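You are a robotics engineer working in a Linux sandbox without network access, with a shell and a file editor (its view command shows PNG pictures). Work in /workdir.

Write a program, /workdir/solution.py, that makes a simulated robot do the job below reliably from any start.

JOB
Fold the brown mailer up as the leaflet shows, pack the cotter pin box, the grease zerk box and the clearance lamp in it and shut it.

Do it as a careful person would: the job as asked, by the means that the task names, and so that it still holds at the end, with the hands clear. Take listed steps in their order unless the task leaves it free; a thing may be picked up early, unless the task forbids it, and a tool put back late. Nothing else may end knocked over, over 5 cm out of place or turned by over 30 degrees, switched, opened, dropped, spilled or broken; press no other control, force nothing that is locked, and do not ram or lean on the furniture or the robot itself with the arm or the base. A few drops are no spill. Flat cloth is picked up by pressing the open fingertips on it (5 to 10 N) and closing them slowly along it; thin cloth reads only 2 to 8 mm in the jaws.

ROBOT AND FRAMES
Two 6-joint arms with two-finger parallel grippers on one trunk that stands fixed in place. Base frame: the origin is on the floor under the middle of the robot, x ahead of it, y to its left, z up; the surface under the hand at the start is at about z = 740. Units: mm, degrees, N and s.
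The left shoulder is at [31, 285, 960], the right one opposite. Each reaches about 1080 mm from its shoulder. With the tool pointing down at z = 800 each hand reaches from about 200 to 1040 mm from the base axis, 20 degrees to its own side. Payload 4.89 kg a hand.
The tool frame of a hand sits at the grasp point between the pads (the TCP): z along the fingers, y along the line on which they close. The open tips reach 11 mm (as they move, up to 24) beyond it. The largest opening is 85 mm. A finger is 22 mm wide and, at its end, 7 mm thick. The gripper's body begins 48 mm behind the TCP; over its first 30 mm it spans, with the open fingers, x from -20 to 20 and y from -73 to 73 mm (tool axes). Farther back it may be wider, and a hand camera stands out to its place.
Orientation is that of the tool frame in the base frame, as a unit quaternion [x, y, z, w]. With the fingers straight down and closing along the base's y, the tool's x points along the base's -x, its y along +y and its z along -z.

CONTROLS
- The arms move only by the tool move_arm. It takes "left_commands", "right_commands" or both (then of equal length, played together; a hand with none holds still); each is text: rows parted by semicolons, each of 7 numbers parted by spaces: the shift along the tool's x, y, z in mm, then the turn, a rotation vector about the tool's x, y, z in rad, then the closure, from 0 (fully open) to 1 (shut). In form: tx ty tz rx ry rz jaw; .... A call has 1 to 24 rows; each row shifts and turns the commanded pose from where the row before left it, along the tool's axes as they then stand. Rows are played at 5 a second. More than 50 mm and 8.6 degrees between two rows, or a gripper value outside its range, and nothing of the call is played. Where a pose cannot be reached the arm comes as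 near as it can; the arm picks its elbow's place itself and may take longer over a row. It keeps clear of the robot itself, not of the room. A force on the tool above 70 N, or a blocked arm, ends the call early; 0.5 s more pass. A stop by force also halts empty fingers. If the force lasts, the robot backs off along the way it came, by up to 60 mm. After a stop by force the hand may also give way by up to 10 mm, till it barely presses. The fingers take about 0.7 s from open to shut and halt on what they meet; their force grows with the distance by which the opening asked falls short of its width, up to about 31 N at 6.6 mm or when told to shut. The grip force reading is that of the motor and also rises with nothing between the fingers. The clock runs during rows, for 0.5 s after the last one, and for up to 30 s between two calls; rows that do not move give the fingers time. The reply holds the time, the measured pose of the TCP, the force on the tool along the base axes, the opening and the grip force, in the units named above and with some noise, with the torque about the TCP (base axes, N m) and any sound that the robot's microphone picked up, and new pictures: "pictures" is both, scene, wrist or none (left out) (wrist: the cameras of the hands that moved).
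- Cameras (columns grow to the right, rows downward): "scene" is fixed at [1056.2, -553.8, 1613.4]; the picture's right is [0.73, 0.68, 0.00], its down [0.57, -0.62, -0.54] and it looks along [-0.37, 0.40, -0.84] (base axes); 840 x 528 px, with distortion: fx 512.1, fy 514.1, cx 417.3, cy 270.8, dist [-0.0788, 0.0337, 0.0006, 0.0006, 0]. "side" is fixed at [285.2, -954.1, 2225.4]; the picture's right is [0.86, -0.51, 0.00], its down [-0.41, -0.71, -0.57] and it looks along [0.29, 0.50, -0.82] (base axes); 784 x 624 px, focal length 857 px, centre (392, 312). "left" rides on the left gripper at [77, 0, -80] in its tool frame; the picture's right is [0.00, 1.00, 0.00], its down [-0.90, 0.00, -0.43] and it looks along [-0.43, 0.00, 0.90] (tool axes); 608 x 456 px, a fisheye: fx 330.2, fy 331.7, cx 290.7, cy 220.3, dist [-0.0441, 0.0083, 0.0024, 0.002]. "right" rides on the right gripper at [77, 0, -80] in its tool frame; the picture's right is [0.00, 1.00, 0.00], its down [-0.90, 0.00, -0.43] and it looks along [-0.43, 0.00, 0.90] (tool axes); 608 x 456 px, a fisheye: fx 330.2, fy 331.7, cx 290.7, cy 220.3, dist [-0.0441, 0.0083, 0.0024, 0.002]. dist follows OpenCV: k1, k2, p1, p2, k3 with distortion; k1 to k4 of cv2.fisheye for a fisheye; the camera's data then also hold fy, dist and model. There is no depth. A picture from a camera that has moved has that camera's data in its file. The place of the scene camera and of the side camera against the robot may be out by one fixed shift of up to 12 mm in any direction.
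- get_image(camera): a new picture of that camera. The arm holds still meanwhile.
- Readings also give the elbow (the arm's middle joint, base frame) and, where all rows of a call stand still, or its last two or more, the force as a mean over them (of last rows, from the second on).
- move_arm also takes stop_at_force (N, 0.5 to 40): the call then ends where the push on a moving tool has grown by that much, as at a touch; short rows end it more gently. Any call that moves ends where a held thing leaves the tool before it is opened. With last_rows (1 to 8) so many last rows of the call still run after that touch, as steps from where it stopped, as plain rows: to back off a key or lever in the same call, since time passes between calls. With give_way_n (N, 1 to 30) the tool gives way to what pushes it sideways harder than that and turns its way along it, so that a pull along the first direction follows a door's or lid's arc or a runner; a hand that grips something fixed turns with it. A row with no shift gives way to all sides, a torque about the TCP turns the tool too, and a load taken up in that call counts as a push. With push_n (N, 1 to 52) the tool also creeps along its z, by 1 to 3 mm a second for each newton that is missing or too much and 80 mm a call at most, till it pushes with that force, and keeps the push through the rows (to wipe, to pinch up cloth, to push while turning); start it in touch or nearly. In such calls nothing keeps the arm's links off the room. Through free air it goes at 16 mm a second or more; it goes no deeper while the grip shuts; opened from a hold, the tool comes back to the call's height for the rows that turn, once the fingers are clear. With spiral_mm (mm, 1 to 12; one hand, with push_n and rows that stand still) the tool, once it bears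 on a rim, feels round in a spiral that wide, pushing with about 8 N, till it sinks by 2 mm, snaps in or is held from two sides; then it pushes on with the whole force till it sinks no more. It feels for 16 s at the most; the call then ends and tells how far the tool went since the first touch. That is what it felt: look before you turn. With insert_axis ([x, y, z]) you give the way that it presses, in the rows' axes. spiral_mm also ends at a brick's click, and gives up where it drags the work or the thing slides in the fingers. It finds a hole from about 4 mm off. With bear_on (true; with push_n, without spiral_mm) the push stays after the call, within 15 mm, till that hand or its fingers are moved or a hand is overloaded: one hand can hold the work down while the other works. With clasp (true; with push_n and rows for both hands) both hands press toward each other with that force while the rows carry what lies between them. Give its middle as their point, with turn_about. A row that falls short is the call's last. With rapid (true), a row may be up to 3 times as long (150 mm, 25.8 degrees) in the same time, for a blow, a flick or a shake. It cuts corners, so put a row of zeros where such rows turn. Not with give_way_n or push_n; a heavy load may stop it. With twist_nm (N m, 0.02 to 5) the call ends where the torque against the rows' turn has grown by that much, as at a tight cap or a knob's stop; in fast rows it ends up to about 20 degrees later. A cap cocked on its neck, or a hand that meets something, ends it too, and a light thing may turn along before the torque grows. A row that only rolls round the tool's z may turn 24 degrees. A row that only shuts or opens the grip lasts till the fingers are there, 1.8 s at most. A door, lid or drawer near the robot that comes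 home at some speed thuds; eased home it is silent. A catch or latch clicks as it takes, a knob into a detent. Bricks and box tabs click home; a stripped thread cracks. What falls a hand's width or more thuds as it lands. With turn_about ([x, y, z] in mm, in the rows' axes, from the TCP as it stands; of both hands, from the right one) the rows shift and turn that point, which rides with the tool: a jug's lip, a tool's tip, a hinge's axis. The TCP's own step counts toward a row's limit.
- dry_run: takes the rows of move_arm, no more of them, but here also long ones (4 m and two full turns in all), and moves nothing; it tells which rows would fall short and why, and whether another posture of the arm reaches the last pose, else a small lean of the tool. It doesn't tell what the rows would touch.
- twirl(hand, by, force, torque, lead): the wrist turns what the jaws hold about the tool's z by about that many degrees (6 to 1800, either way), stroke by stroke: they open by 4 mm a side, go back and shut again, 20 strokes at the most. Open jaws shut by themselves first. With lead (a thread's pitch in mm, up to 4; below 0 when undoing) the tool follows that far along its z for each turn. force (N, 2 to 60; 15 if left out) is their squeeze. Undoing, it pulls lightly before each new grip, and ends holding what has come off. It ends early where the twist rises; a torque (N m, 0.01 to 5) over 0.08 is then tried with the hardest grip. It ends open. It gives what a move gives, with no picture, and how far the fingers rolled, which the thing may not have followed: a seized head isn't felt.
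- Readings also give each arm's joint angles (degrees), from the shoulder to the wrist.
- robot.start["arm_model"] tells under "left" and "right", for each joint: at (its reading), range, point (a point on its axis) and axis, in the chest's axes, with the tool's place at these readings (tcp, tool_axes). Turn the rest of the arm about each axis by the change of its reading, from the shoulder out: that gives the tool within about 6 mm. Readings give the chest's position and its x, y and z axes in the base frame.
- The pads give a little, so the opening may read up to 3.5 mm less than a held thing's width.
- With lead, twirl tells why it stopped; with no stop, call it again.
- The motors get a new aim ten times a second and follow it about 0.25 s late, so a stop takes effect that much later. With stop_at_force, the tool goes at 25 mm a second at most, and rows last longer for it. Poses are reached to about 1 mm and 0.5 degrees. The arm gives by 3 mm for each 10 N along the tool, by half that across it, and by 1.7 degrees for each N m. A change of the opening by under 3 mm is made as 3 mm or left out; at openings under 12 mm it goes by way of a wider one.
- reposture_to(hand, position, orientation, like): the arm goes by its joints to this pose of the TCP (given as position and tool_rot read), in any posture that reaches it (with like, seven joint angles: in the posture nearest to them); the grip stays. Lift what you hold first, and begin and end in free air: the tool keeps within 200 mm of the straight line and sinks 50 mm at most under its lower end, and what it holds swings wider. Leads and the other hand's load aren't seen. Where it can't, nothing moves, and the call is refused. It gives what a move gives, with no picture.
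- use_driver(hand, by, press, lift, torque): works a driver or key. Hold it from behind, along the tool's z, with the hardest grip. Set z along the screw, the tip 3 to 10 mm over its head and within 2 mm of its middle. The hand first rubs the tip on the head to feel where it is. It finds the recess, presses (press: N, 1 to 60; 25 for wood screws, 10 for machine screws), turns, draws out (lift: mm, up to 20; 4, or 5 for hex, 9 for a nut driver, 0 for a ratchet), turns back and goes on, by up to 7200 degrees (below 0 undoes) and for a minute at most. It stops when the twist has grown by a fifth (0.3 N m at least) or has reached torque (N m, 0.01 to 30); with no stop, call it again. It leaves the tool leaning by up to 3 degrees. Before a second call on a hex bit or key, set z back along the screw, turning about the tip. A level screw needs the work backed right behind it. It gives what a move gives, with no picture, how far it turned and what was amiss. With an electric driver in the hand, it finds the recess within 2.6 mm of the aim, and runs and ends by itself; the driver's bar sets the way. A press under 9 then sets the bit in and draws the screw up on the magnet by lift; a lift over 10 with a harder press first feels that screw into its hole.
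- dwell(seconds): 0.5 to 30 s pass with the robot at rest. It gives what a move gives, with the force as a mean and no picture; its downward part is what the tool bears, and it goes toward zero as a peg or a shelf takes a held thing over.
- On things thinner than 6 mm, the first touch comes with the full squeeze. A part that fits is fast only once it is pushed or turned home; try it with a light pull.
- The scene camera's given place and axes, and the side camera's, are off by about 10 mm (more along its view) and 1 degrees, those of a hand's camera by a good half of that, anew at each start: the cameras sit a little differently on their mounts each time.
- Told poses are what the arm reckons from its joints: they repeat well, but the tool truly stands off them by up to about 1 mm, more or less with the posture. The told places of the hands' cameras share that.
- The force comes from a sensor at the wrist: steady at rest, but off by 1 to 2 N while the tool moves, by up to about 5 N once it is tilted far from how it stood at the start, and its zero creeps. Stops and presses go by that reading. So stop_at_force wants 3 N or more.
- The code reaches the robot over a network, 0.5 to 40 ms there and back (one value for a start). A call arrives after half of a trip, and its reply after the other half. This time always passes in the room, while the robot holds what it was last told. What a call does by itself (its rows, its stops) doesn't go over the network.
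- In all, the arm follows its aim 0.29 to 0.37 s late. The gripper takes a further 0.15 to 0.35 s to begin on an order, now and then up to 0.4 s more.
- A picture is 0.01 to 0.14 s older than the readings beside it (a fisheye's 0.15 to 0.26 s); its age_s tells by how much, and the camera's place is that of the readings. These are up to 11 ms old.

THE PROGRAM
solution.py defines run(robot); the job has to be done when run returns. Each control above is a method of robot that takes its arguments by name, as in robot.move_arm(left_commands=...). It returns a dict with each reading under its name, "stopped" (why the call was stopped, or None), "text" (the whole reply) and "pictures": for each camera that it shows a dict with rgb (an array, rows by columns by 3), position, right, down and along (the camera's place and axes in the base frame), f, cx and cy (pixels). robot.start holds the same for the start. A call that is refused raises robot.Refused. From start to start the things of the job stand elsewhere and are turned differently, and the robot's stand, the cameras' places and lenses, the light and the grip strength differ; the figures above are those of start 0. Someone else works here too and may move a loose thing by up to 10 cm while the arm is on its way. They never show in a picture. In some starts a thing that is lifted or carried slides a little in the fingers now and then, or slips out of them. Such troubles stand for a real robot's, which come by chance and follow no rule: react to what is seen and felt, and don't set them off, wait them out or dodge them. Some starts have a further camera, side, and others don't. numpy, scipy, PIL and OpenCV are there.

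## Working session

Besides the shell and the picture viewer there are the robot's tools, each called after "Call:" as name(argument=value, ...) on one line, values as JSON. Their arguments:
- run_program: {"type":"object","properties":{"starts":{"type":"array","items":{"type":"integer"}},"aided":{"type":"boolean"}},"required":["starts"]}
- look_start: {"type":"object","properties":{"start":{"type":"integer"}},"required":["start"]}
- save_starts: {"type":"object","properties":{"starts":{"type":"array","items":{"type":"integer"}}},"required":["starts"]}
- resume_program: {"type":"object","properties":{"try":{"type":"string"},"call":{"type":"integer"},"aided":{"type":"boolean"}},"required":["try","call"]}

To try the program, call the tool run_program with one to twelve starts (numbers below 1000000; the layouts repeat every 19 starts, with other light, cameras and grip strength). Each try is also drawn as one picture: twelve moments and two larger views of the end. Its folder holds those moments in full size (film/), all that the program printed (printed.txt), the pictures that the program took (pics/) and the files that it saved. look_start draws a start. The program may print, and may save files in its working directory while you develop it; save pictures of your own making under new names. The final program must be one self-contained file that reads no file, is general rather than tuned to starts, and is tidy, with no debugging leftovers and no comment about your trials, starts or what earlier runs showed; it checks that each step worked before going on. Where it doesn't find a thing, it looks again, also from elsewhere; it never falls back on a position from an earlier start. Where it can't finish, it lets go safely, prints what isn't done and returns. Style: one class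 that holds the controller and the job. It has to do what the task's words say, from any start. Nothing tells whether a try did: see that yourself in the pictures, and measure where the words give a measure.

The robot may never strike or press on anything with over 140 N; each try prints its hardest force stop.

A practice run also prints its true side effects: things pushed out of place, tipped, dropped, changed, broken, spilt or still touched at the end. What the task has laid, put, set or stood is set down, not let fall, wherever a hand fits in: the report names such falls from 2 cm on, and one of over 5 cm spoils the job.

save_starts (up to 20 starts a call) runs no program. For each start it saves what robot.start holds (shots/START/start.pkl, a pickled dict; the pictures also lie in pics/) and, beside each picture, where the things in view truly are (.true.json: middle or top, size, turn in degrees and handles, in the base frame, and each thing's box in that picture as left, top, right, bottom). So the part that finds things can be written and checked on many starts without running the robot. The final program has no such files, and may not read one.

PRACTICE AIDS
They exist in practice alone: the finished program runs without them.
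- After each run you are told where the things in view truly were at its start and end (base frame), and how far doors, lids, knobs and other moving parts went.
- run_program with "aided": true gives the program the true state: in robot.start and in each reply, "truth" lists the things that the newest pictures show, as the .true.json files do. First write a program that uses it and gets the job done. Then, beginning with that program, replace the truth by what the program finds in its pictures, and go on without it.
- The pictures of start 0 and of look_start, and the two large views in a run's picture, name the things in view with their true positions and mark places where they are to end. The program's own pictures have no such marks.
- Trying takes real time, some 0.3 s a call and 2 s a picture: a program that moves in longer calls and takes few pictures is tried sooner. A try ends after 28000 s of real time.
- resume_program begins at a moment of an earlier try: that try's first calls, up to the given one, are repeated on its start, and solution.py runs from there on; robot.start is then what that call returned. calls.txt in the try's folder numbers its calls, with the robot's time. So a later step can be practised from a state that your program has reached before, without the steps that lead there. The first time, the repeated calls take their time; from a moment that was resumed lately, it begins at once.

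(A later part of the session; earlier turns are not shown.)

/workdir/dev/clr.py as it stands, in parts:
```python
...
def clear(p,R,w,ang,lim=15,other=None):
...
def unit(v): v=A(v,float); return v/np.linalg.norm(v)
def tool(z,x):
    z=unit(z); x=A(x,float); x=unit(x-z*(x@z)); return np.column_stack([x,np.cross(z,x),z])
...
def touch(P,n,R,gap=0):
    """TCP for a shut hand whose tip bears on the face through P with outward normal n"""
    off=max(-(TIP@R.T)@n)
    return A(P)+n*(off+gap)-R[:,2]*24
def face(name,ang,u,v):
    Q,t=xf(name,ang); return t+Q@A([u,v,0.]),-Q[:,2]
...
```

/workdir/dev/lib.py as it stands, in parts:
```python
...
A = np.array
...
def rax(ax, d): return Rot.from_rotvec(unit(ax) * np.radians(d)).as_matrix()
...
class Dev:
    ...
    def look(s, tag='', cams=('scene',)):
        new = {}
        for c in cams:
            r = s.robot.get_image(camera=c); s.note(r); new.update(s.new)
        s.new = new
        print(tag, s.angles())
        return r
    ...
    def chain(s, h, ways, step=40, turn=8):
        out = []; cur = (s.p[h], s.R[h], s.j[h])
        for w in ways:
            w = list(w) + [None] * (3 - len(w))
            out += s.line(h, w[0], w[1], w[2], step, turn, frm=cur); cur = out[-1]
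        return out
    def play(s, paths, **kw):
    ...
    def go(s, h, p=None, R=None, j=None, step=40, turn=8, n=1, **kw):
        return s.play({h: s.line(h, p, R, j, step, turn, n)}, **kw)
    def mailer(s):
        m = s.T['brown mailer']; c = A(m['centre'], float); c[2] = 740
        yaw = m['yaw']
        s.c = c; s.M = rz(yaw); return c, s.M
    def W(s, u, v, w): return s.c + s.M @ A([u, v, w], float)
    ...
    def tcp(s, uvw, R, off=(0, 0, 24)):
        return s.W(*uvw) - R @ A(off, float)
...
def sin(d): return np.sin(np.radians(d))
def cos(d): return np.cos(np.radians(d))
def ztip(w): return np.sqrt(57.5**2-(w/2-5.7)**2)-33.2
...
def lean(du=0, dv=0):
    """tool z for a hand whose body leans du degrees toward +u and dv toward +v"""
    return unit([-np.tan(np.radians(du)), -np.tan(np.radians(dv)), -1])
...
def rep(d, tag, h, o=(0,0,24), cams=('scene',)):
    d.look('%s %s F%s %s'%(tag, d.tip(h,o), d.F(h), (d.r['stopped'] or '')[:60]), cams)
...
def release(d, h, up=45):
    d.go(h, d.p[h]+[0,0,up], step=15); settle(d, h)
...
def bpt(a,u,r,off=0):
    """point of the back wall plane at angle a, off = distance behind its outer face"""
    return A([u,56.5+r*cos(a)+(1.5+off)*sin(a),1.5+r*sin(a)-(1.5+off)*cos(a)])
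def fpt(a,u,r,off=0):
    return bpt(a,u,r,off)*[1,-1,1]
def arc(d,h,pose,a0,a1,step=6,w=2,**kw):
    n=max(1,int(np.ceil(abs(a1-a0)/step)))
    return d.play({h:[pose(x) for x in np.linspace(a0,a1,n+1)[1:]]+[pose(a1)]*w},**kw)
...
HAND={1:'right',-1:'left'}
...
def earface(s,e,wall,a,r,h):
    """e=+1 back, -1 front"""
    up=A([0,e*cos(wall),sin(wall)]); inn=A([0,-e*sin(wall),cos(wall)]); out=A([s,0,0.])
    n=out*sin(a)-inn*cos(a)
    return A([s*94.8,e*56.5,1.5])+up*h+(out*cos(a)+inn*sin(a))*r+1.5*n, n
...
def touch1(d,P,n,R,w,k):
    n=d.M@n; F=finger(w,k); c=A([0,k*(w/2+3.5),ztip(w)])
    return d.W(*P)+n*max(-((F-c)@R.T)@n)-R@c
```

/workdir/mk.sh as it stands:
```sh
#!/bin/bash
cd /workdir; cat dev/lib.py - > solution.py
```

Call:
resume_program(try="022_start12", call=159, aided=true)

```text
start 12: the program ran to its end; ended at 254 s after 53 calls; force stops 0; side effects: order box front is still touched; picture: runs/023_start12/film.png
truly, at the start (base frame, mm): brown mailer middle [646.0, -113.0, 741.0], turned -104.0 degrees; cotter pin box middle [819.0, 194.0, 748.0], turned 29.0 degrees; brown mailer inside top [650.0, -114.0, 743.0], turned -104.0 degrees; grease zerk box middle [777.0, 350.0, 748.0], turned -176.0 degrees; clearance lamp middle [792.0, -350.0, 748.0], turned -95.0 degrees; brown mailer right inner wall middle [596.0, -321.0, 741.0], turned to 0.0 degrees (shut 90.0, open 0.0); brown mailer right wall top middle [605.0, -283.0, 741.0], turned to 0.0 degrees (shut 90.0, open 0.0); brown mailer right front ear middle [529.0, -208.0, 741.0], turned to -0.0 degrees (shut 90.0, open 0.0); brown mailer right outer wall middle [614.0, -244.0, 741.0], turned to -0.0 degrees (shut 90.0, open 0.0); brown mailer right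 back ear middle [707.0, -251.0, 741.0], turned to 0.0 degrees (shut 90.0, open 0.0); brown mailer front wall middle [556.0, -91.0, 741.0], turned to -0.0 degrees (shut 90.0, open 0.0); brown mailer back wall middle [737.0, -135.0, 741.0], turned to -0.0 degrees (shut 90.0, open 0.0); brown mailer right lid wing middle [798.0, -267.0, 741.0], turned to 0.0 degrees (shut 90.0, open 0.0); brown mailer left inner wall middle [697.0, 95.0, 741.0], turned to 0.0 degrees (shut 90.0, open 0.0); brown mailer lid middle [825.0, -157.0, 741.0], turned to -0.0 degrees (shut 90.0, open 0.0); brown mailer left front ear middle [585.0, 25.0, 741.0], turned to -0.0 degrees (shut 90.0, open 0.0)
truly, at the end (base frame, mm): brown mailer middle [573.0, -39.0, 742.0], turned -89.0 degrees; cotter pin box middle [819.0, 194.0, 748.0], turned 29.0 degrees; brown mailer inside top [577.0, -39.0, 744.0], turned -89.0 degrees; grease zerk box middle [777.0, 350.0, 748.0], turned -176.0 degrees; clearance lamp middle [792.0, -350.0, 748.0], turned -95.0 degrees; brown mailer front wall middle [517.0, -40.0, 778.0], turned to 90.0 degrees (shut 90.0, open 0.0); brown mailer right inner wall middle [575.0, -152.0, 822.0], turned to 67.7 degrees (shut 90.0, open 0.0); brown mailer left front ear middle [512.0, 80.0, 778.0], turned to -8.0 degrees (shut 90.0, open 0.0); brown mailer right wall top middle [575.0, -184.0, 802.0], turned to 33.8 degrees (shut 90.0, open 0.0); brown mailer right lid wing middle [672.0, -153.0, 862.0], turned to 1.3 degrees (shut 90.0, open 0.0); brown mailer right front ear middle [543.0, -133.0, 777.0], turned to 93.4 degrees (shut 90.0, open 0.0); brown mailer right back ear middle [620.0, -136.0, 783.0], turned to 85.2 degrees (shut 90.0, open 0.0); brown mailer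 left outer wall middle [572.0, 96.0, 743.0], turned to 0.2 degrees (shut 90.0, open 0.0); brown mailer right outer wall middle [575.0, -161.0, 770.0], turned to 51.2 degrees (shut 90.0, open 0.0); brown mailer back wall middle [643.0, -38.0, 777.0], turned to 69.7 degrees (shut 90.0, open 0.0); brown mailer lid middle [671.0, -39.0, 863.0], turned to 3.7 degrees (shut 90.0, open 0.0)
truly, parts that move: brown mailer right inner wall turns from 90 (shut) to 0 (open) degrees: 0 at the start, 0 to 112.9 on the way, 67.7 at the end; brown mailer right wall top turns from 90 (shut) to 0 (open) degrees: 0 at the start, 0 to 64.8 on the way, 33.8 at the end; brown mailer right front ear turns from 90 (shut) to 0 (open) degrees: -0 at the start, -0 to 93.5 on the way, 93.4 at the end; brown mailer right outer wall turns from 90 (shut) to 0 (open) degrees: -0 at the start, -0 to 90.4 on the way, 51.2 at the end; brown mailer right back ear turns from 90 (shut) to 0 (open) degrees: 0 at the start, 0 to 97.4 on the way, 85.2 at the end; brown mailer front wall turns from 90 (shut) to 0 (open) degrees: -0 at the start, -0 to 91.6 on the way, 90 at the end; brown mailer back wall turns from 90 (shut) to 0 (open) degrees: -0 at the start, -0 to 92.4 on the way, 69.7 at the end; brown mailer right lid wing turns from 90 (shut) to 0 (open) degrees: 0 at the start, 0 to 1.4 on the way, 1.3 at the end
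8 -0.   1.8]  F=90 B=70 lfe=-8 rfe=93 rbe=94 lo=0 ro=90 rt=43 ri=14 LID=4 rw=1 | [574.0, -39.0, 742.0] yaw -89.0 tilt 0
   outer pad [113.9  -4.6  92.1]
90 [75.9 -4.3 70.4] F[0.1 0.8 1.9]  F=90 B=70 lfe=-8 rfe=93 rbe=97 lo=0 ro=90 rt=65 ri=21 LID=4 rw=1 | [574.0, -39.0, 742.0] yaw -89.0 tilt 0
   outer pad [105.1  -4.7  67.3]
110 [77.1 -4.4 55.6] F[0.3 1.9 2.6]  F=90 B=70 lfe=-8 rfe=93 rbe=97 lo=0 ro=90 rt=63 ri=43 LID=4 rw=1 | [574.0, -39.0, 742.0] yaw -89.0 tilt 0
   outer pad [106.4  -5.   54. ]
125 [82.6 -4.1 46.2] F[0.  1.4 2.8]  F=90 B=70 lfe=-8 rfe=93 lbe=-1 rbe=96 lo=0 ro=90 rt=57 ri=66 rw=1 | [574.0, -39.0, 742.0] yaw -89.0 tilt 0
   outer pad [112.   -4.5  46.9]
 F=90 B=70 lfe=-8 rfe=93 lbe=-1 rbe=96 lo=0 ro=90 rt=57 ri=66 rw=1 | [574.0, -39.0, 742.0] yaw -89.0 tilt 0
w48 [76.3 -4.7 34. ] F[0.6 0.1 1.5]  F=90 B=69 lfe=-8 rfe=93 lbe=-1 rbe=91 lo=0 ro=89 rt=50 ri=86 rw=1 | [574.0, -39.0, 742.0] yaw -89.0 tilt 0
   48.8 0.0 
   >> ['stopped in row 2 (right hand): the held thing left the tool; the commanded pose is now the measured one']
w40 [80.4 -5.  33.1] F[ 0.9  0.3 -0.2]  F=90 B=69 lfe=-8 rfe=93 lbe=-1 rbe=90 lo=0 ro=89 rt=46 ri=98 rw=1 | [574.0, -39.0, 742.0] yaw -89.0 tilt 0
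   40.9 2.8 
w32 [83.6 -4.6 34.2] F[-0.6 -0.3  4.1]  F=90 B=69 lfe=-8 rfe=93 lbe=-1 rbe=89 lo=0 ro=89 rt=41 ri=108 rw=1 | [574.0, -39.0, 742.0] yaw -89.0 tilt 0
   34.0 9.9 
w24 [86.  -4.8 34.2] F[-4.5 -1.   6.2]  F=90 B=69 lfe=-8 rfe=93 lbe=-1 rbe=89 lo=0 ro=89 rt=39 ri=113 rw=1 | [574.0, -40.0, 742.0] yaw -89.0 tilt 0
   31.5 34.7 
   off right 6.2856513798292575
   off right 6.1502322232884685
w16 [87.6 -4.9 34.1] F[-12.7  -0.2  10. ]  F=90 B=69 lfe=-8 rfe=93 lbe=-1 rbe=89 lo=0 ro=90 rt=38 ri=113 rw=1 | [574.0, -42.0, 742.0] yaw -89.0 tilt 0
   31.5 34.3 , 1.0]]
   off right 8.066777348013659
   off right 7.998703452523108
w10 [89.1 -5.  34.1] F[-17.7   0.8  11.2]  F=90 B=70 lfe=-8 rfe=93 lbe=-1 rbe=89 lo=0 ro=90 rt=38 ri=113 rw=1 | [574.0, -43.0, 742.0] yaw -89.0 tilt 0
   31.5 34.4 , 1.0]]
   off right 7.9301517745173395
shut [89.2 -5.  34.1] F[-17.2   0.3  11.6]  F=90 B=70 lfe=-8 rfe=93 lbe=-1 rbe=89 lo=0 ro=90 rt=38 ri=113 rw=1 | [574.0, -43.0, 742.0] yaw -89.0 tilt 0
   31.5 , 1.0]]
   off right 11.79886114226264
open [85.6 -6.1 36.5] F[-3.5 -1.7  3.8]  F=90 B=70 lfe=-8 rfe=93 lbe=-1 rbe=89 lo=0 ro=89 rt=38 ri=109 rw=1 | [573.0, -41.0, 742.0] yaw -90.0 tilt 0
 F=90 B=70 lfe=-8 rfe=93 rbe=85 lo=0 ro=51 rt=34 ri=68 LID=4 rw=1 | [573.0, -39.0, 742.0] yaw -89.0 tilt 0
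```

```bash
cd /workdir; ls runs/023_start12/pics | grep png | tail -30 | tr '\n' ' '; cat > dev/mont.py <<'E'
import sys,cv2,numpy as np
def mont(files,out='/workdir/v/a.png',cols=2,h=456):
    ims=[]
    for f in files:
        crop=None
        if '@' in f: f,c=f.split('@'); crop=[int(x) for x in c.split(',')]
        im=cv2.imread(f)
        if crop: im=im[crop[1]:crop[3],crop[0]:crop[2]]
        im=cv2.resize(im,(int(im.shape[1]*h/im.shape[0]),h),interpolation=cv2.INTER_CUBIC); cv2.putText(im,f.split('/')[-1],(5,14),0,.5,(0,0,255),1); ims.append(im)
    rows=[np.hstack(ims[i:i+cols]) for i in range(0,len(ims),cols)]; W=max(r.shape[1] for r in rows)
    cv2.imwrite(out,np.vstack([np.pad(r,((0,0),(0,W-r.shape[1]),(0,0))) for r in rows]))
if __name__=='__main__': mont(sys.argv[3:],cols=int(sys.argv[1]),h=int(sys.argv[2]))
E
```

```text
194_scene.png 196_scene.png 199_scene.png 201_scene.png 202_left.png 204_scene.png 205_left.png 207_scene.png 208_left.png 210_scene.png 211_left.png 212_side.png 213_right.png 216_scene.png 217_left.png 220_scene.png 221_left.png 224_scene.png 225_left.png 228_scene.png 229_left.png 232_scene.png 233_left.png 236_scene.png 237_left.png 239_scene.png 242_scene.png 244_scene.png 245_side.png 246_right.png 
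```

```bash
cd /workdir; P=runs/023_start12/pics; python3 dev/mont.py 2 456 $P/213_right.png $P/229_left.png $P/246_right.png $P/245_side.png
```

```text
(no output)
```

View /workdir/v/a.png

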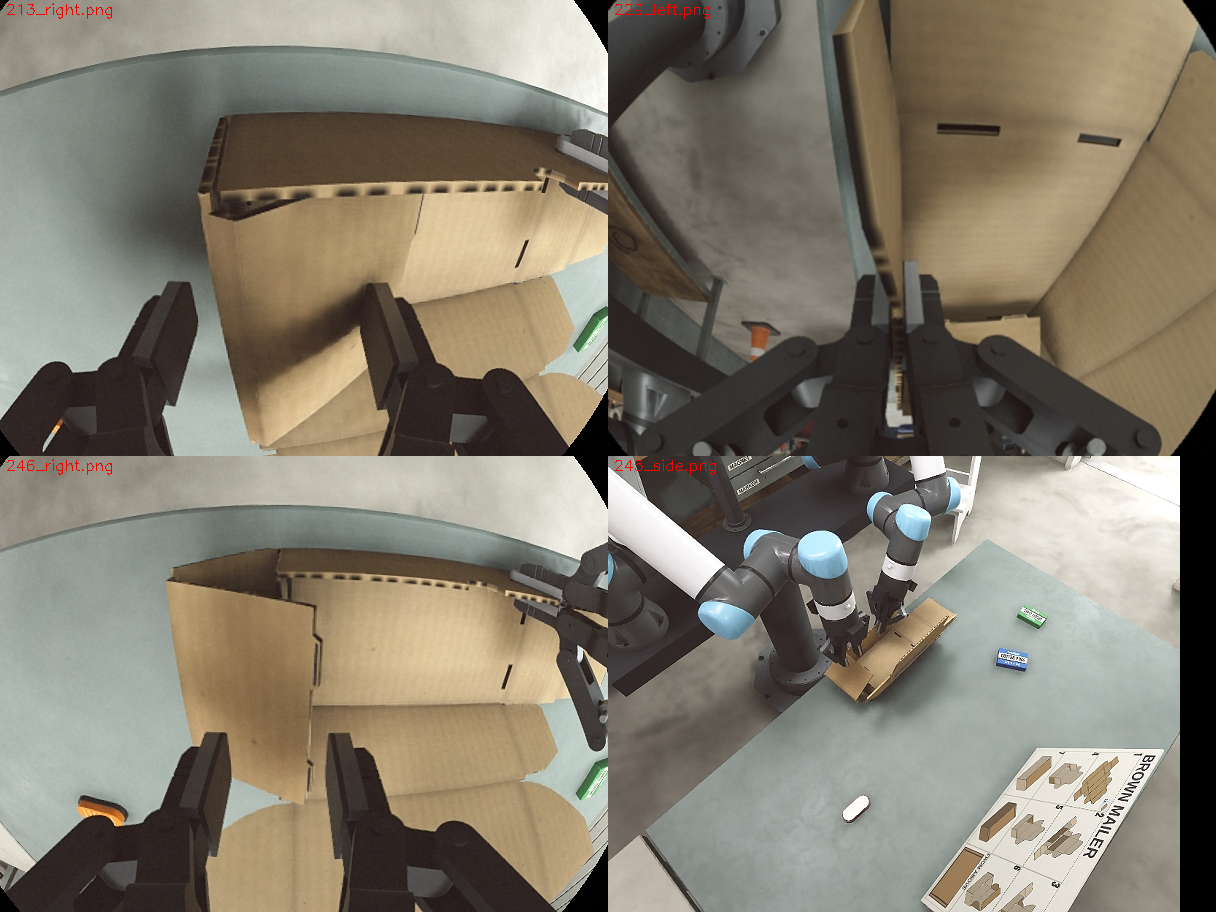

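```bash
cd /workdir; cat > /tmp/a.py <<'E'
import sys; sys.path.insert(0,'dev')
from clr import *
I=np.interp
for x in ([0,0,1],[0,1,0],[0,-1,0],[0,1,1]):
  print(x)
  for a in (50,60,75,90,110,130,147):
    ang={'B':a,'F':50}
    R=tool(-unit([I(a,[55,100,140],[.72,.7,.55]),I(a,[55,100,140],[.58,.5,.3]),I(a,[55,100,140],[.38,.5,.78])]),x)
    P,n=face('B',ang,70,56.5+60)
    p=touch(P,n,R); print(a,(p+R[:,2]*24).round(),clear(p,R,0,ang,25))
E
python3 /tmp/a.py
```

```text
[0, 0, 1]
50 [ 70. 107.  38.] k-:rw=-1 cam:rw=-1 body:rw=-1 f-:B=-1 f-:LID=2 f-:rw=2 f+:B=5 f-:rbe=6 f+:LID=7 k-:rbe=7 f+:rw=10 k+:rw=11 cam:LID=16 k+:LID=16 k-:LID=16 f+:rbe=18 k-:B=20 sbox:table=22 cam:tuck=23
60 [70. 99. 46.] cam:rw=-1 k-:rw=-1 f-:B=-1 f-:LID=2 f-:rw=3 f+:B=6 body:rw=7 f+:LID=8 f-:rbe=8 cam:LID=8 k-:rbe=10 cam:tuck=12 f+:rw=13 k+:rw=17 k-:LID=19 f+:rbe=20 k+:LID=20 k-:B=22
75 [70. 85. 56.] k-:rw=-1 f-:B=-1 cam:rw=1 f-:LID=1 f-:rw=4 f+:B=6 f+:LID=7 f-:rbe=10 k-:rbe=12 cam:LID=15 f+:rw=16 cam:tuck=16 body:rw=20 f+:rbe=22 k-:LID=22 k+:rw=23 k-:B=24
90 [70. 67. 62.] f-:B=-1 f-:LID=-0 k-:rw=3 f-:rw=5 f+:B=6 f+:LID=7 f-:rbe=10 k-:rbe=12 f+:rw=17 cam:rw=20 f+:rbe=22 k-:LID=24
110 [70. 43. 60.] f-:LID=-1 f-:B=-1 f+:B=6 f-:rw=6 f-:rbe=6 f+:LID=6 k-:rw=10 k-:rbe=13 f+:rbe=17 f+:rw=18 k-:LID=25
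130 [70. 23. 52.] f-:B=-1 f-:LID=2 f+:B=4 f-:rbe=6 f-:rw=8 f+:LID=8 f+:rbe=16 k-:rw=17 f+:rw=19 k-:rbe=20
147 [70. 10. 40.] f-:B=-1 f+:B=2 f-:LID=5 f-:rbe=7 f-:rw=8 f+:LID=11 f+:rbe=15 f+:rw=20 k-:rw=24
[0, 1, 0]
50 [ 70. 107.  38.] k-:rw=-1 body:rw=-1 f-:B=-1 f-:LID=0 f-:rw=3 sbox:rw=3 k-:LID=4 f+:B=5 f-:rbe=9 f+:LID=10 f+:rbe=10 f+:rw=10 k+:rw=10 k+:table=13 k+:rbe=19 k-:rbe=19 k-:B=21 k+:B=22 k-:tuck=23 k+:LID=25
60 [70. 98. 47.] k-:rw=-1 f-:B=-1 f-:LID=-0 f+:B=3 sbox:rw=3 f-:rw=4 body:rw=6 k-:LID=7 f+:LID=9 f+:rw=9 f-:rbe=10 f+:rbe=10 k+:rw=14 k+:rbe=20 k-:rbe=21 k-:B=23 k+:B=23 k+:table=24
75 [70. 83. 57.] f-:B=-1 f-:LID=-1 f+:B=-0 f-:rw=6 sbox:rw=7 f+:LID=7 f+:rw=8 f+:rbe=9 k-:rw=9 f-:rbe=10 k-:LID=11 k+:rw=16 body:rw=18 k+:rbe=20 k-:rbe=23 k+:B=24 k-:B=24
90 [70. 66. 62.] f+:B=-1 f-:B=-1 f-:LID=1 f+:LID=6 f+:rbe=6 f-:rw=7 f+:rw=7 f-:rbe=10 sbox:rw=13 k-:rw=19 k+:rw=19 k+:rbe=19 k-:LID=20 k-:rbe=25
110 [70. 45. 61.] f+:B=-1 f-:B=0 f-:LID=2 f+:LID=5 f+:rbe=6 f+:rw=9 f-:rw=9 f-:rbe=14 k+:rbe=18 k+:rw=24
130 [70. 25. 53.] f+:B=-1 f-:B=1 f-:LID=3 f+:LID=3 f+:rbe=7 f+:rw=7 f-:rw=12 f-:rbe=18 k+:rbe=21
147 [70. 10. 40.] f+:B=-1 f-:B=2 f+:LID=3 f-:LID=3 f+:rw=6 f+:rbe=8 f-:rw=13 f-:rbe=20 k+:rbe=24
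[0, -1, 0]
50 [ 70. 107.  38.] k+:rw=-1 body:rw=-1 f+:B=-1 f+:LID=0 f+:rw=3 k+:LID=4 cam:rw=4 f-:B=5 f+:rbe=9 f-:LID=10 f-:rbe=10 f-:rw=10 k-:rw=10 k-:table=13 k-:rbe=19 k+:rbe=19 k+:B=21 k-:B=22 k+:tuck=23 k-:LID=25
60 [70. 98. 47.] k+:rw=-1 cam:rw=-1 f+:B=-1 f+:LID=-0 f-:B=3 f+:rw=4 body:rw=6 k+:LID=7 f-:LID=9 f-:rw=9 f+:rbe=10 f-:rbe=10 k-:rw=14 k-:rbe=20 k+:rbe=21 k+:B=23 k-:B=23 k-:table=24
75 [70. 83. 57.] f+:B=-1 f+:LID=-1 cam:rw=-0 f-:B=-0 f+:rw=6 f-:LID=7 f-:rw=8 f-:rbe=9 k+:rw=9 f+:rbe=10 k+:LID=11 k-:rw=16 body:rw=18 k-:rbe=20 k+:rbe=23 k+:B=24 k-:B=24
90 [70. 66. 62.] f-:B=-1 f+:B=-1 cam:rw=-1 f+:LID=1 f-:LID=6 f-:rbe=6 f+:rw=7 f-:rw=7 f+:rbe=10 k+:rw=19 k-:rw=19 k-:rbe=19 k+:LID=20 k+:rbe=25
110 [70. 45. 61.] f-:B=-1 f+:B=0 f+:LID=2 f-:LID=5 cam:rw=6 f-:rbe=6 f-:rw=9 f+:rw=9 f+:rbe=14 k-:rbe=18 k-:rw=24
130 [70. 25. 53.] f-:B=-1 f+:B=1 f+:LID=3 f-:LID=3 f-:rbe=7 f-:rw=7 f+:rw=12 f+:rbe=18 cam:rw=18 k-:rbe=21
147 [70. 10. 40.] f-:B=-1 f+:B=2 f-:LID=3 f+:LID=3 f-:rw=6 f-:rbe=8 f+:rw=13 f+:rbe=20 k-:rbe=24
[0, 1, 1]
50 [ 70. 105.  39.] k-:rw=-1 body:rw=-1 f-:B=-0 f-:LID=-0 cam:tuck=3 f-:rw=4 cam:LID=4 f-:rbe=4 cam:rw=5 k-:LID=9 f+:B=10 k-:rbe=11 f+:LID=11 f+:rw=15 f+:rbe=16 k+:rw=19 k-:B=19 k+:table=20 k+:LID=20 k+:rbe=23
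60 [70. 97. 48.] k-:rw=-1 f-:B=-0 f-:LID=1 f-:rbe=4 f-:rw=4 body:rw=5 k-:LID=9 f+:B=10 f+:LID=12 k-:rbe=13 f+:rbe=15 f+:rw=16 cam:rw=21 k-:B=21 k+:rw=23 cam:LID=24 cam:tuck=24 k+:rbe=24
75 [70. 84. 56.] k-:rw=-1 f-:B=-1 f-:LID=4 f-:rbe=5 f-:rw=6 f+:B=8 k-:LID=11 f+:rbe=15 f+:LID=15 f+:rw=18 k-:rbe=18 body:rw=19 k-:B=24
90 [70. 68. 62.] f-:B=-1 k-:rw=4 f-:LID=4 f+:B=5 f-:rw=6 f-:rbe=7 f+:rbe=14 f+:LID=16 f+:rw=17 k-:LID=19 k-:rbe=22
110 [70. 45. 61.] f-:B=-1 f-:LID=1 f+:B=1 f-:rw=4 f-:rbe=10 f+:rbe=12 f+:LID=13 f+:rw=14 k-:rw=15 k-:LID=24
130 [70. 24. 53.] f-:B=-1 f+:B=-1 f-:LID=2 f-:rw=8 f+:LID=8 f+:rbe=9 f+:rw=10 f-:rbe=12
147 [70. 10. 40.] f+:B=-1 f-:B=-0 f-:LID=2 f+:LID=6 f+:rbe=8 f-:rw=10 f+:rw=10 f-:rbe=14
```

```bash
cd /workdir; cat >> dev/lib.py <<'E'
def earsteps(d,s):
    h=HAND[s]
    def back(a):
        R=d.tool(-unit([s*I(a,[0,60,110,160],[.77,.77,.55,.25]),I(a,[0,40,75,110,160],[.25,.12,-.17,-.33,-.38]),I(a,[0,60,110,160],[.58,.58,.78,.9])]),[0,-1,I(a,[0,90],[.5,0])])
        return touch(d,*earface(s,1,I(a,[0,60,100,160],[85,89,85,72]),a,I(a,[0,60,160],[40,41,40]),I(a,[0,75,130],[17,17,30])),R),R,1.
    def front(a):
        R=d.tool(lean(s*I(a,[0,90,160],[25,25,20]),I(a,[0,90,160],[-15,-10,3])),[0,-1,0])
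        return touch(d,*earface(s,-1,90,a,39,44),R),R,1.
    p,R,_=back(-22)
    d.play({h:d.chain(h,[(d.tcp((220*s,-40,130),R),R,1.),(p+d.M@[60*s,10,45],),(p,)])})
    arc(d,h,back,-22,160,step=10); rep(d,'back ear',h)
    d.robot.dwell(seconds=5)
    arc(d,h,back,160,70,step=10); rep(d,'rest',h)
    p,R,_=front(-30)
    d.play({h:d.chain(h,[(d.p[h]+d.M@[50*s,0,75],),(p+d.M@[20*s,-5,60],R),(p,)])})
    arc(d,h,front,-30,157,step=10); rep(d,'front ear',h)
    d.robot.dwell(seconds=3)
    arc(d,h,front,157,70,step=10); rep(d,'rest',h)
    d.go(h,d.p[h]+d.M@[50*s,0,55])
def nudge(d,s):
    h=HAND[s]; R=d.tool(-unit([.8*s,.45,.4]),[0,0,1])
    def nud(a): return touch(d,bpt(a,70*s,110),A([0,sin(a),-cos(a)]),R),R,1.
    p,R,_=nud(55)
    d.play({h:d.chain(h,[(p+d.M@[130*s,0,40],R),(p,)])})
    arc(d,h,nud,55,100); arc(d,h,nud,100,70); rep(d,'nudged',h)
    d.go(h,d.p[h]+d.M@[140*s,0,30])
def raise_side(d,s):
    h,o=HAND[s],HAND[-s]; V=-25
    R=d.tool(lean(45*s,0),[0,-1,0]); dd=A([s*.707,0,.707]); m=A([-s*.707,0,.707])
    def lift(a):
        if a<=45:
            E=A([s*(98.2+150*cos(a)+1.5*sin(a)),V,150*sin(a)]); tip=E-I(a,[14,45],[18,25])*dd-12*m
            return d.tcp(tip,R),R,1.
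        n=A([s*sin(a),0,-cos(a)])
        return touch(d,A([s*(98.2+125*cos(a)),V,1.5+125*sin(a)])+1.5*n,n,R),R,1.
    p,R,_=lift(14); g,G=d.p[o].copy(),d.R[o].copy()
    def tilt(a):
        Q=rax(d.M@[0,-s,0],a); c=d.W(-s*99,0,0); return c+Q@(g-c),Q@G,1.
    d.play({h:d.chain(h,[(p+d.M@[45*s,0,60],R),(p+d.M@[45*s,0,0],)])})
    arc(d,o,tilt,0,8,step=2); rep(d,'tilted',h)
    d.go(h,p,step=15); arc(d,o,tilt,8,0,step=2); rep(d,'on finger',h)
    arc(d,h,lift,14,97); rep(d,97,h)
def roll_side(d,s):
    h,o=HAND[s],HAND[-s]; V=-5
    def roll(f,w=58):
        R=d.tool(lean(s*I(f,[100,150],[15,0]),-5),[0,-1,0])
        t=min(f*.75,90)
        S=A([s*(98.2-6.8*sin(t)),V,74.6+6.8*cos(t)]); n=A([s*cos(f),0,sin(f)]); r=I(f,[0,90,180],[50,48,45])
        return touch1(d,S+r*A([-s*sin(f),0,cos(f)])+1.5*n,n,R,w,s),R,1-w/85
    p,R,_=roll(15,0)
    d.go(h,p,R)
    p,R,j=roll(35)
    d.go(h,p,R,j,n=3); d.go(h,n=3); rep(d,35,h)
    a0=35
    for a in (90,110,125):
        arc(d,h,roll,a0,a); a0=a; rep(d,a,h,cams=('scene',o))
    R=d.tool(lean(0,-5),[0,-1,0])
    for w in (48,40,32,24,16,10):
        d.go(h,d.tcp((s*(100-w/2),V,I(w,[10,48],[28,36])),R,(0,0,ztip(w))),R,1-w/85,n=2); d.go(h,n=2); rep(d,'w%d %s'%(w,d.r[h+'_grip_width']),h,cams=('scene',o))
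    d.go(h,j=1.,n=3); rep(d,'shut %s'%d.r[h+'_grip_width'],h)
    d.go(h,j=.6,n=3); rep(d,'open',h)
    d.go(h,d.p[h]+[0,0,90]); d.look('',('scene','side',h))
E
./mk.sh <<'E'
def run(robot):
    d = Dev(robot); d.look(); d.mailer(); d.j['left']=1.
    def lid(a,k=0):
        dv=unit((1-k)*A([.85,I(a,[15,90,140],[.1,.3,.1]),I(a,[15,90,140],[.45,.4,.6])])+k*A([I(a,[80,140],[.62,.55]),I(a,[80,140],[.68,.3]),I(a,[80,140],[.4,.78])]))
        R=d.tool(-dv,[0,0,1]); n=A([0,sin(a),-cos(a)])
        return touch(d,bpt(a,58-8*k,196-136*k),n,R,max(0,-(dv@n))*28),R,1.
    def front(a):
        R=d.tool(lean(15,np.interp(a,[90,150],[-28,-5])),[0,-1,0])
        r=np.interp(a,[0,70,100],[72,72,62]); s=np.interp(a,[0,40,70,100],[18,13,10,0])
        return d.tcp(fpt(a,35,r),R,(-11,0,24-s)),R,1.
    arc(d,'right',lid,35,128,w=0); arc(d,'right',lambda k:lid(128,k),0,1,step=.12); rep(d,128,'right')
    wall=lambda a:lid(a,1)
    arc(d,'right',wall,128,145); rep(d,145,'right',cams=('scene','left','right'))
    arc(d,'right',wall,145,152); rep(d,152,'right',cams=('scene','left','right'))
    robot.dwell(seconds=10)
    arc(d,'right',wall,152,75); rep(d,'rest','right')
    p,R,_=front(50)
    d.play({'right': d.chain('right',[(d.p['right']+d.M@[150,20,40],),(d.tcp((220,0,200),R),),(p+d.M@[30,-20,70],R),(p+d.M@[0,-10,0],),(p,)])})
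    arc(d,'right',front,50,150); rep(d,150,'right')
    robot.dwell(seconds=10)
    arc(d,'right',front,150,65); rep(d,'rest','right')
    s=1; h,o=HAND[s],HAND[-s]
    d.go('right',d.p['right']+d.M@[60,-10,80])
    release(d,'left',60); d.look(); d.mailer()
    RL=d.tool(lean(-25*s,0),[-s,0,0])
    d.play({o:d.chain(o,[(d.tcp((-190*s,-20,130),RL),RL,.55),(d.tcp((-70*s,-58,110),RL),),(d.tcp((-45*s,-58,37),RL),)])})
    d.go(o,j=1.,n=2); d.go(o,d.tcp((-45*s,-56.5,36),RL),n=2); rep(d,'grip',o); d.mailer()
    earsteps(d,s); nudge(d,s); raise_side(d,s); roll_side(d,s)
E
sed -n 56,66p runs/019_start12/calls.txt
```

```text
56 72.6 s move_arm
57 74.7 s move_arm
58 76.6 s move_arm
59 76.7 s get_image
60 82.2 s move_arm
61 83.2 s move_arm
62 83.3 s get_image
63 87.6 s move_arm
64 87.6 s get_image
65 89.1 s move_arm
66 89.1 s get_image
```

Call:
resume_program(try="019_start12", call=62, aided=true)

```text
start 12: the program ran to its end; ended at 233 s after 101 calls; force stops 0; side effects: order box front is still touched; picture: runs/024_start12/film.png
truly, at the start (base frame, mm): brown mailer middle [646.0, -113.0, 741.0], turned -104.0 degrees; cotter pin box middle [819.0, 194.0, 748.0], turned 29.0 degrees; brown mailer inside top [650.0, -114.0, 743.0], turned -104.0 degrees; grease zerk box middle [777.0, 350.0, 748.0], turned -176.0 degrees; clearance lamp middle [792.0, -350.0, 748.0], turned -95.0 degrees; brown mailer right inner wall middle [596.0, -321.0, 741.0], turned to 0.0 degrees (shut 90.0, open 0.0); brown mailer right wall top middle [605.0, -283.0, 741.0], turned to 0.0 degrees (shut 90.0, open 0.0); brown mailer right front ear middle [529.0, -208.0, 741.0], turned to -0.0 degrees (shut 90.0, open 0.0); brown mailer right outer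 wall middle [614.0, -244.0, 741.0], turned to -0.0 degrees (shut 90.0, open 0.0); brown mailer right back ear middle [707.0, -251.0, 741.0], turned to 0.0 degrees (shut 90.0, open 0.0); brown mailer front wall middle [556.0, -91.0, 741.0], turned to -0.0 degrees (shut 90.0, open 0.0); brown mailer back wall middle [737.0, -135.0, 741.0], turned to -0.0 degrees (shut 90.0, open 0.0); brown mailer right lid wing middle [798.0, -267.0, 741.0], turned to 0.0 degrees (shut 90.0, open 0.0); brown mailer left inner wall middle [697.0, 95.0, 741.0], turned to 0.0 degrees (shut 90.0, open 0.0); brown mailer lid middle [825.0, -157.0, 741.0], turned to -0.0 degrees (shut 90.0, open 0.0); brown mailer left front ear middle [585.0, 25.0, 741.0], turned to -0.0 degrees (shut 90.0, open 0.0)
truly, at the end (base frame, mm): brown mailer middle [573.0, -40.0, 742.0], turned -89.0 degrees; cotter pin box middle [819.0, 194.0, 748.0], turned 29.0 degrees; brown mailer inside top [577.0, -40.0, 743.0], turned -89.0 degrees; grease zerk box middle [777.0, 350.0, 748.0], turned -176.0 degrees; clearance lamp middle [792.0, -350.0, 748.0], turned -95.0 degrees; brown mailer front wall middle [517.0, -40.0, 778.0], turned to 89.9 degrees (shut 90.0, open 0.0); brown mailer right inner wall middle [575.0, -148.0, 818.0], turned to 52.8 degrees (shut 90.0, open 0.0); brown mailer left front ear middle [512.0, 79.0, 777.0], turned to -8.9 degrees (shut 90.0, open 0.0); brown mailer right lid wing middle [642.0, -154.0, 868.0], turned to 1.4 degrees (shut 90.0, open 0.0); brown mailer right wall top middle [575.0, -183.0, 802.0], turned to 55.3 degrees (shut 90.0, open 0.0); brown mailer right front ear middle [543.0, -136.0, 777.0], turned to 88.7 degrees (shut 90.0, open 0.0); brown mailer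 right back ear middle [609.0, -135.0, 779.0], turned to 88.1 degrees (shut 90.0, open 0.0); brown mailer left outer wall middle [572.0, 95.0, 742.0], turned to 0.3 degrees (shut 90.0, open 0.0); brown mailer right outer wall middle [575.0, -161.0, 770.0], turned to 51.3 degrees (shut 90.0, open 0.0); brown mailer lid middle [642.0, -39.0, 869.0], turned to 0.9 degrees (shut 90.0, open 0.0); brown mailer back wall middle [634.0, -39.0, 778.0], turned to 84.3 degrees (shut 90.0, open 0.0)
truly, parts that move: brown mailer right inner wall turns from 90 (shut) to 0 (open) degrees: 0 at the start, 0 to 90.2 on the way, 52.8 at the end; brown mailer right wall top turns from 90 (shut) to 0 (open) degrees: 0 at the start, 0 to 94 on the way, 55.3 at the end; brown mailer right front ear turns from 90 (shut) to 0 (open) degrees: -0 at the start, -21.5 to 154.7 on the way, 88.7 at the end; brown mailer right outer wall turns from 90 (shut) to 0 (open) degrees: -0 at the start, -0 to 90.3 on the way, 51.3 at the end; brown mailer right back ear turns from 90 (shut) to 0 (open) degrees: 0 at the start, -21.3 to 154.2 on the way, 88.1 at the end; brown mailer front wall turns from 90 (shut) to 0 (open) degrees: -0 at the start, -0 to 145.8 on the way, 89.9 at the end; brown mailer back wall turns from 90 (shut) to 0 (open) degrees: -0 at the start, -0 to 145.5 on the way, 84.3 at the end; brown mailer right lid wing turns from 90 (shut) to 0 (open) degrees: 0 at the start, 0 to 1.5 on the way, 1.4 at the end
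42.0] yaw -89.0 tilt 0
nudged [ 70.  107.7  98.3] F[1.5 1.1 0.3]  F=90 B=85 lfe=-9 lbe=-9 rbe=90 lo=0 lt=-0 LID=1 lw=0 rw=2 tuck=1 | [573.0, -40.0, 742.0] yaw -89.0 tilt 0
tilted [285.5 -25.4  14. ] F[0.4 1.6 0.1]  F=90 B=84 lfe=-9 rfe=89 lbe=-8 lo=7 lt=0 rt=-0 ri=0 LID=1 lw=0 | [573.0, -39.0, 755.0] yaw -89.0 tilt 7
on finger [240.2 -25.5  14. ] F[ 1.7  1.4 -0.4]  F=90 B=84 lfe=-9 rfe=89 lbe=-8 lo=0 lt=0 ro=9 rt=5 ri=5 LID=1 | [574.0, -39.0, 742.0] yaw -89.0 tilt 0
97 [ 87.9 -25.  125.2] F[1.6 1.4 0.1]  F=90 B=83 lfe=-9 rfe=90 lbe=-8 rbe=90 lo=0 ro=90 rt=8 ri=7 rw=2 | [574.0, -39.0, 742.0] yaw -89.0 tilt 0
35 [100.9  -4.4 109.9] F[1.1 1.  0.9]  F=90 B=83 lfe=-9 rfe=90 rbe=90 lo=0 ro=90 rt=21 ri=13 LID=1 rw=2 | [574.0, -39.0, 742.0] yaw -89.0 tilt 0
90 [73.9 -4.1 66.6] F[1.2 0.4 1.7]  F=90 B=83 lfe=-9 rfe=90 rbe=90 lo=0 ro=90 rt=76 ri=12 LID=1 rw=2 | [574.0, -39.0, 742.0] yaw -89.0 tilt 0
110 [76.4 -4.5 51.8] F[0.2 1.3 1.8]  F=90 B=83 lfe=-9 rfe=90 rbe=90 lo=0 ro=90 rt=85 ri=23 LID=1 rw=2 | [574.0, -39.0, 742.0] yaw -89.0 tilt 0
125 [81.6 -4.  41.8] F[0.1 0.5 2.2]  F=90 B=84 lfe=-9 rfe=90 rbe=90 lo=0 ro=90 rt=89 ri=34 LID=1 rw=2 | [574.0, -40.0, 742.0] yaw -89.0 tilt 0
w48 48.5 [75.2 -4.6 32.6] F[ 0.1 -0.3  1. ]  F=90 B=84 lfe=-9 rfe=90 rbe=90 lo=0 ro=90 rt=91 ri=45 LID=1 rw=2 | [574.0, -40.0, 742.0] yaw -89.0 tilt 0
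w40 39.5 [79.6 -4.4 32.1] F[0.4 0.8 1.3]  F=90 B=84 lfe=-9 rfe=90 rbe=90 lo=0 ro=90 rt=92 ri=52 LID=1 rw=2 | [574.0, -39.0, 742.0] yaw -89.0 tilt 0
w32 31.9 [83.9 -4.6 31.2] F[-1.3  0.1  0.6]  F=90 B=85 lfe=-9 rfe=90 rbe=90 lo=0 ro=90 rt=93 ri=59 LID=1 rw=2 | [574.0, -40.0, 742.0] yaw -89.0 tilt 0
w24 22.8 [87.9 -4.8 31.1] F[-0.3  1.5  2.1]  F=90 B=85 lfe=-9 rfe=90 rbe=90 lo=0 ro=90 rt=94 ri=69 LID=1 rw=2 | [574.0, -39.0, 742.0] yaw -89.0 tilt 0
w16 20.3 [90.7 -4.6 31.2] F[-3.1  0.3  7.2]  F=90 B=85 lfe=-9 rfe=90 rbe=89 lo=0 ro=89 rt=88 ri=79 LID=1 rw=2 | [574.0, -40.0, 742.0] yaw -89.0 tilt 0
w10 18.1 [92.2 -5.2 31.6] F[-6.5  0.   8.5]  F=90 B=85 lfe=-9 rfe=90 lbe=-8 rbe=89 lo=0 ro=89 rt=81 ri=88 rw=2 | [574.0, -41.0, 742.0] yaw -89.0 tilt 0
shut 17.7 [92.6 -5.2 31.7] F[-5.7 -0.9 10.4]  F=90 B=85 lfe=-9 rfe=90 lbe=-8 rbe=89 lo=0 ro=89 rt=80 ri=90 rw=2 | [574.0, -41.0, 742.0] yaw -89.0 tilt 0
open [92.  -5.3 31.8] F[-1.5  0.1 -0.8]  F=90 B=85 lfe=-9 rfe=89 lbe=-8 rbe=89 lo=0 ro=89 rt=73 ri=86 rw=2 | [574.0, -40.0, 742.0] yaw -89.0 tilt 0
 F=90 B=84 lfe=-9 rfe=89 rbe=88 lo=0 ro=51 rt=55 ri=53 LID=1 rw=1 | [573.0, -40.0, 742.0] yaw -89.0 tilt 0
```

```bash
cd /workdir; ./mk.sh <<'E'
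def run(robot):
    d = Dev(robot); d.look(); d.mailer(); s=1; h,o=HAND[s],HAND[-s]; d.j[o]=1.; V=-3
    R=d.tool(lean(0,-5),[0,-1,0])
    for w,z in ((48,34),(38,25),(30,17),(24,13),(17,13),(10,14)):
        d.go(h,d.tcp((s*(100-w/2),V,z),R,(0,0,ztip(w))),R,1-w/85,n=2); d.go(h,n=2); rep(d,'w%d %s'%(w,d.r[h+'_grip_width']),h,cams=('scene',o))
    d.go(h,j=1.,n=3); rep(d,'shut %s'%d.r[h+'_grip_width'],h)
    d.go(h,d.p[h]+[0,0,2],n=3); rep(d,'up %s'%d.r[h+'_grip_width'],h)
    d.go(h,d.p[h]+[0,0,-4],n=3); rep(d,'down %s'%d.r[h+'_grip_width'],h)
    d.go(h,j=.6,n=3); rep(d,'open',h)
    d.go(h,d.p[h]+[0,0,90]); d.look('',('scene','side',h))
E
head -12 runs/024_start12/printed.txt; tail -42 runs/024_start12/calls.txt | head -14
```

```text
 B=38 lfe=1 lbe=0 rbe=0 lo=-0 lt=-0 li=0 LID=1 lw=0 rw=1 tuck=1 | [571.0, -40.0, 742.0] yaw -90.0 tilt 0
128 [50.7 25.1 53. ] F[1.  2.  2.2]  B=126 lfe=1 lbe=0 rbe=0 lo=0 lt=-1 li=1 ro=0 LID=1 lw=0 rw=1 | [571.0, -40.0, 741.0] yaw -90.0 tilt 0
145 [50.6 14.5 44.1] F[0.1 7.4 5.7]  B=139 lfe=1 lbe=-5 rbe=-5 lo=0 lt=-1 li=1 ro=0 LID=1 lw=0 rw=1 | [570.0, -40.0, 741.0] yaw -90.0 tilt 0
   off right 6.688986486211092
152 [50.3 11.8 41.1] F[-0.8  9.1 10.5]  B=143 lfe=1 lbe=-13 rbe=-13 lo=0 lt=-1 li=1 ro=0 LID=1 lw=0 rw=1 | [570.0, -40.0, 741.0] yaw -90.0 tilt 0
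rest [50.  82.7 56.2] F[1.5 0.9 0.3]  B=85 lfe=1 lbe=-9 rbe=-9 lo=0 lt=-1 li=1 ro=0 LID=1 lw=0 rw=1 | [570.0, -40.0, 741.0] yaw -90.0 tilt 0
   off right 5.833660979722183
150 [ 34.7 -15.1  38.7] F[ 0.1 -7.8 14.8]  F=143 B=85 lfe=-11 rfe=-11 lbe=-9 rbe=-9 lo=0 lt=-0 li=1 ro=0 LID=1 | [574.0, -40.0, 741.0] yaw -89.0 tilt 0
rest [ 31.5 -92.7  51.8] F[-0.8  1.  -1.2]  F=87 B=85 lfe=-9 rfe=-9 lbe=-9 lo=0 lt=-0 li=1 ro=0 LID=1 lw=0 | [574.0, -40.0, 741.0] yaw -89.0 tilt 0
   off left 15.758807061449733
 F=87 lfe=-9 rfe=-9 lbe=-9 lo=0 lt=-0 li=0 ro=0 rt=-0 lw=0 rw=1 | [574.0, -40.0, 741.0] yaw -89.0 tilt 0
grip [-44.5 -57.8  37.1] F[0.  0.1 2.2]  F=90 B=83 lfe=-9 rfe=-9 lbe=-9 lo=0 lt=-0 li=0 LID=1 lw=0 rw=1 | [573.0, -40.0, 742.0] yaw -89.0 tilt 0
122 204.8 s get_image
123 207.9 s move_arm
124 208.0 s get_image
125 208.0 s get_image
126 209.9 s move_arm
127 209.9 s get_image
128 210.0 s get_image
129 211.7 s move_arm
130 211.7 s get_image
131 211.7 s get_image
132 212.8 s move_arm
133 213.9 s move_arm
134 213.9 s get_image
135 214.0 s get_image
```

Call:
resume_program(try="024_start12", call=131, aided=true)

```text
start 12: the program ran to its end; ended at 240 s after 37 calls; force stops 0; side effects: order box front is still touched; picture: runs/025_start12/film.png
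truly, at the start (base frame, mm): brown mailer middle [646.0, -113.0, 741.0], turned -104.0 degrees; cotter pin box middle [819.0, 194.0, 748.0], turned 29.0 degrees; brown mailer inside top [650.0, -114.0, 743.0], turned -104.0 degrees; grease zerk box middle [777.0, 350.0, 748.0], turned -176.0 degrees; clearance lamp middle [792.0, -350.0, 748.0], turned -95.0 degrees; brown mailer right inner wall middle [596.0, -321.0, 741.0], turned to 0.0 degrees (shut 90.0, open 0.0); brown mailer right wall top middle [605.0, -283.0, 741.0], turned to 0.0 degrees (shut 90.0, open 0.0); brown mailer right front ear middle [529.0, -208.0, 741.0], turned to -0.0 degrees (shut 90.0, open 0.0); brown mailer right outer wall middle [614.0, -244.0, 741.0], turned to -0.0 degrees (shut 90.0, open 0.0); brown mailer right back ear middle [707.0, -251.0, 741.0], turned to 0.0 degrees (shut 90.0, open 0.0); brown mailer front wall middle [556.0, -91.0, 741.0], turned to -0.0 degrees (shut 90.0, open 0.0); brown mailer back wall middle [737.0, -135.0, 741.0], turned to -0.0 degrees (shut 90.0, open 0.0); brown mailer right lid wing middle [798.0, -267.0, 741.0], turned to 0.0 degrees (shut 90.0, open 0.0); brown mailer left inner wall middle [697.0, 95.0, 741.0], turned to 0.0 degrees (shut 90.0, open 0.0); brown mailer lid middle [825.0, -157.0, 741.0], turned to -0.0 degrees (shut 90.0, open 0.0); brown mailer left front ear middle [585.0, 25.0, 741.0], turned to -0.0 degrees (shut 90.0, open 0.0)
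truly, at the end (base frame, mm): brown mailer middle [573.0, -40.0, 742.0], turned -89.0 degrees; cotter pin box middle [819.0, 194.0, 748.0], turned 29.0 degrees; brown mailer inside top [577.0, -40.0, 743.0], turned -89.0 degrees; grease zerk box middle [777.0, 350.0, 748.0], turned -176.0 degrees; clearance lamp middle [792.0, -350.0, 748.0], turned -95.0 degrees; brown mailer right wall top middle [575.0, -135.0, 815.0], turned to 74.6 degrees (shut 90.0, open 0.0); brown mailer front wall middle [517.0, -40.0, 778.0], turned to 89.8 degrees (shut 90.0, open 0.0); brown mailer left front ear middle [511.0, 79.0, 777.0], turned to -8.9 degrees (shut 90.0, open 0.0); brown mailer right lid wing middle [642.0, -153.0, 869.0], turned to 1.4 degrees (shut 90.0, open 0.0); brown mailer right inner wall middle [575.0, -131.0, 780.0], turned to 104.6 degrees (shut 90.0, open 0.0); brown mailer right outer wall middle [575.0, -138.0, 778.0], turned to 89.8 degrees (shut 90.0, open 0.0); brown mailer right front ear middle [543.0, -135.0, 777.0], turned to 89.5 degrees (shut 90.0, open 0.0); brown mailer right back ear middle [610.0, -134.0, 779.0], turned to 89.6 degrees (shut 90.0, open 0.0); brown mailer left outer wall middle [572.0, 95.0, 742.0], turned to 0.3 degrees (shut 90.0, open 0.0); brown mailer lid middle [641.0, -39.0, 869.0], turned to 0.9 degrees (shut 90.0, open 0.0); brown mailer back wall middle [633.0, -39.0, 778.0], turned to 84.5 degrees (shut 90.0, open 0.0)
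truly, parts that move: brown mailer right inner wall turns from 90 (shut) to 0 (open) degrees: 0 at the start, 0 to 109.8 on the way, 104.6 at the end; brown mailer right wall top turns from 90 (shut) to 0 (open) degrees: 0 at the start, 0 to 93.3 on the way, 74.6 at the end; brown mailer right front ear turns from 90 (shut) to 0 (open) degrees: -0 at the start, -21.5 to 154.7 on the way, 89.5 at the end; brown mailer right outer wall turns from 90 (shut) to 0 (open) degrees: -0 at the start, -0 to 90.3 on the way, 89.8 at the end; brown mailer right back ear turns from 90 (shut) to 0 (open) degrees: 0 at the start, -21.3 to 154.2 on the way, 89.6 at the end; brown mailer front wall turns from 90 (shut) to 0 (open) degrees: -0 at the start, -0 to 145.8 on the way, 89.8 at the end; brown mailer back wall turns from 90 (shut) to 0 (open) degrees: -0 at the start, -0 to 145.5 on the way, 84.5 at the end; brown mailer right lid wing turns from 90 (shut) to 0 (open) degrees: 0 at the start, 0 to 1.5 on the way, 1.4 at the end
 F=90 B=84 lfe=-9 rfe=90 rbe=90 lo=0 ro=90 rt=89 ri=34 LID=1 rw=2 | [574.0, -40.0, 742.0] yaw -89.0 tilt 0
w48 48.5 [76.  -2.8 30.7] F[-0.1  0.4  1.2]  F=90 B=84 lfe=-9 rfe=90 rbe=90 lo=0 ro=90 rt=91 ri=46 LID=1 rw=2 | [574.0, -40.0, 742.0] yaw -89.0 tilt 0
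w38 36.9 [81.3 -3.4 23.7] F[0.2 0.2 0.7]  F=90 B=84 lfe=-9 rfe=90 rbe=90 lo=0 ro=90 rt=92 ri=59 LID=1 rw=2 | [574.0, -39.0, 742.0] yaw -89.0 tilt 0
   >> ['stopped in row 2 (right hand): the held thing left the tool; the commanded pose is now the measured one']
w30 28.3 [85.6 -2.9 16. ] F[-0.1  0.1 -0.2]  F=90 B=85 lfe=-9 rfe=90 lbe=-8 rbe=90 lo=0 ro=90 rt=93 ri=69 rw=2 | [573.0, -40.0, 742.0] yaw -89.0 tilt 0
w24 23.9 [87.8 -2.9 12.8] F[ 0.2 -0.  -0.3]  F=90 B=85 lfe=-9 rfe=90 lbe=-8 rbe=90 lo=0 ro=90 rt=82 ri=85 rw=1 | [574.0, -40.0, 742.0] yaw -89.0 tilt 0
w17 16.3 [91.5 -3.1 13.4] F[0.2 0.3 1. ]  F=90 B=85 lfe=-9 rfe=90 lbe=-8 rbe=90 lo=0 ro=90 rt=72 ri=102 rw=1 | [573.0, -40.0, 742.0] yaw -89.0 tilt 0
w10 9.1 [94.8 -3.3 13.4] F[ 0.   0.7 -0.8]  F=90 B=84 lfe=-9 rfe=90 lbe=-8 rbe=90 lo=0 ro=90 rt=70 ri=110 rw=1 | [573.0, -40.0, 742.0] yaw -89.0 tilt 0
shut 9.7 [94.7 -3.2 13.4] F[-0.1  0.8 -1. ]  F=90 B=84 lfe=-9 rfe=90 lbe=-8 rbe=90 lo=0 ro=90 rt=70 ri=110 rw=1 | [573.0, -40.0, 742.0] yaw -89.0 tilt 0
up 9.7 [95.1 -3.  15. ] F[ 0.1  1.  -2.8]  F=90 B=84 lfe=-9 rfe=90 lbe=-8 rbe=90 lo=0 ro=90 rt=70 ri=110 rw=1 | [573.0, -40.0, 743.0] yaw -89.0 tilt 0
down 9.7 [94.7 -2.9 13.4] F[ 0.1 -0.9  2.8]  F=90 B=84 lfe=-9 rfe=90 lbe=-8 rbe=90 lo=0 ro=90 rt=71 ri=109 rw=1 | [573.0, -40.0, 742.0] yaw -89.0 tilt 0
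open [94.9 -2.8 12.6] F[ 0.   0.1 -0.6]  F=90 B=84 lfe=-9 rfe=90 lbe=-8 rbe=90 lo=0 ro=90 rt=74 ri=105 rw=1 | [574.0, -40.0, 742.0] yaw -89.0 tilt 0
 F=90 B=84 lfe=-9 rfe=90 rbe=90 lo=0 ro=90 rt=75 ri=105 LID=1 rw=1 | [573.0, -40.0, 742.0] yaw -89.0 tilt 0
```

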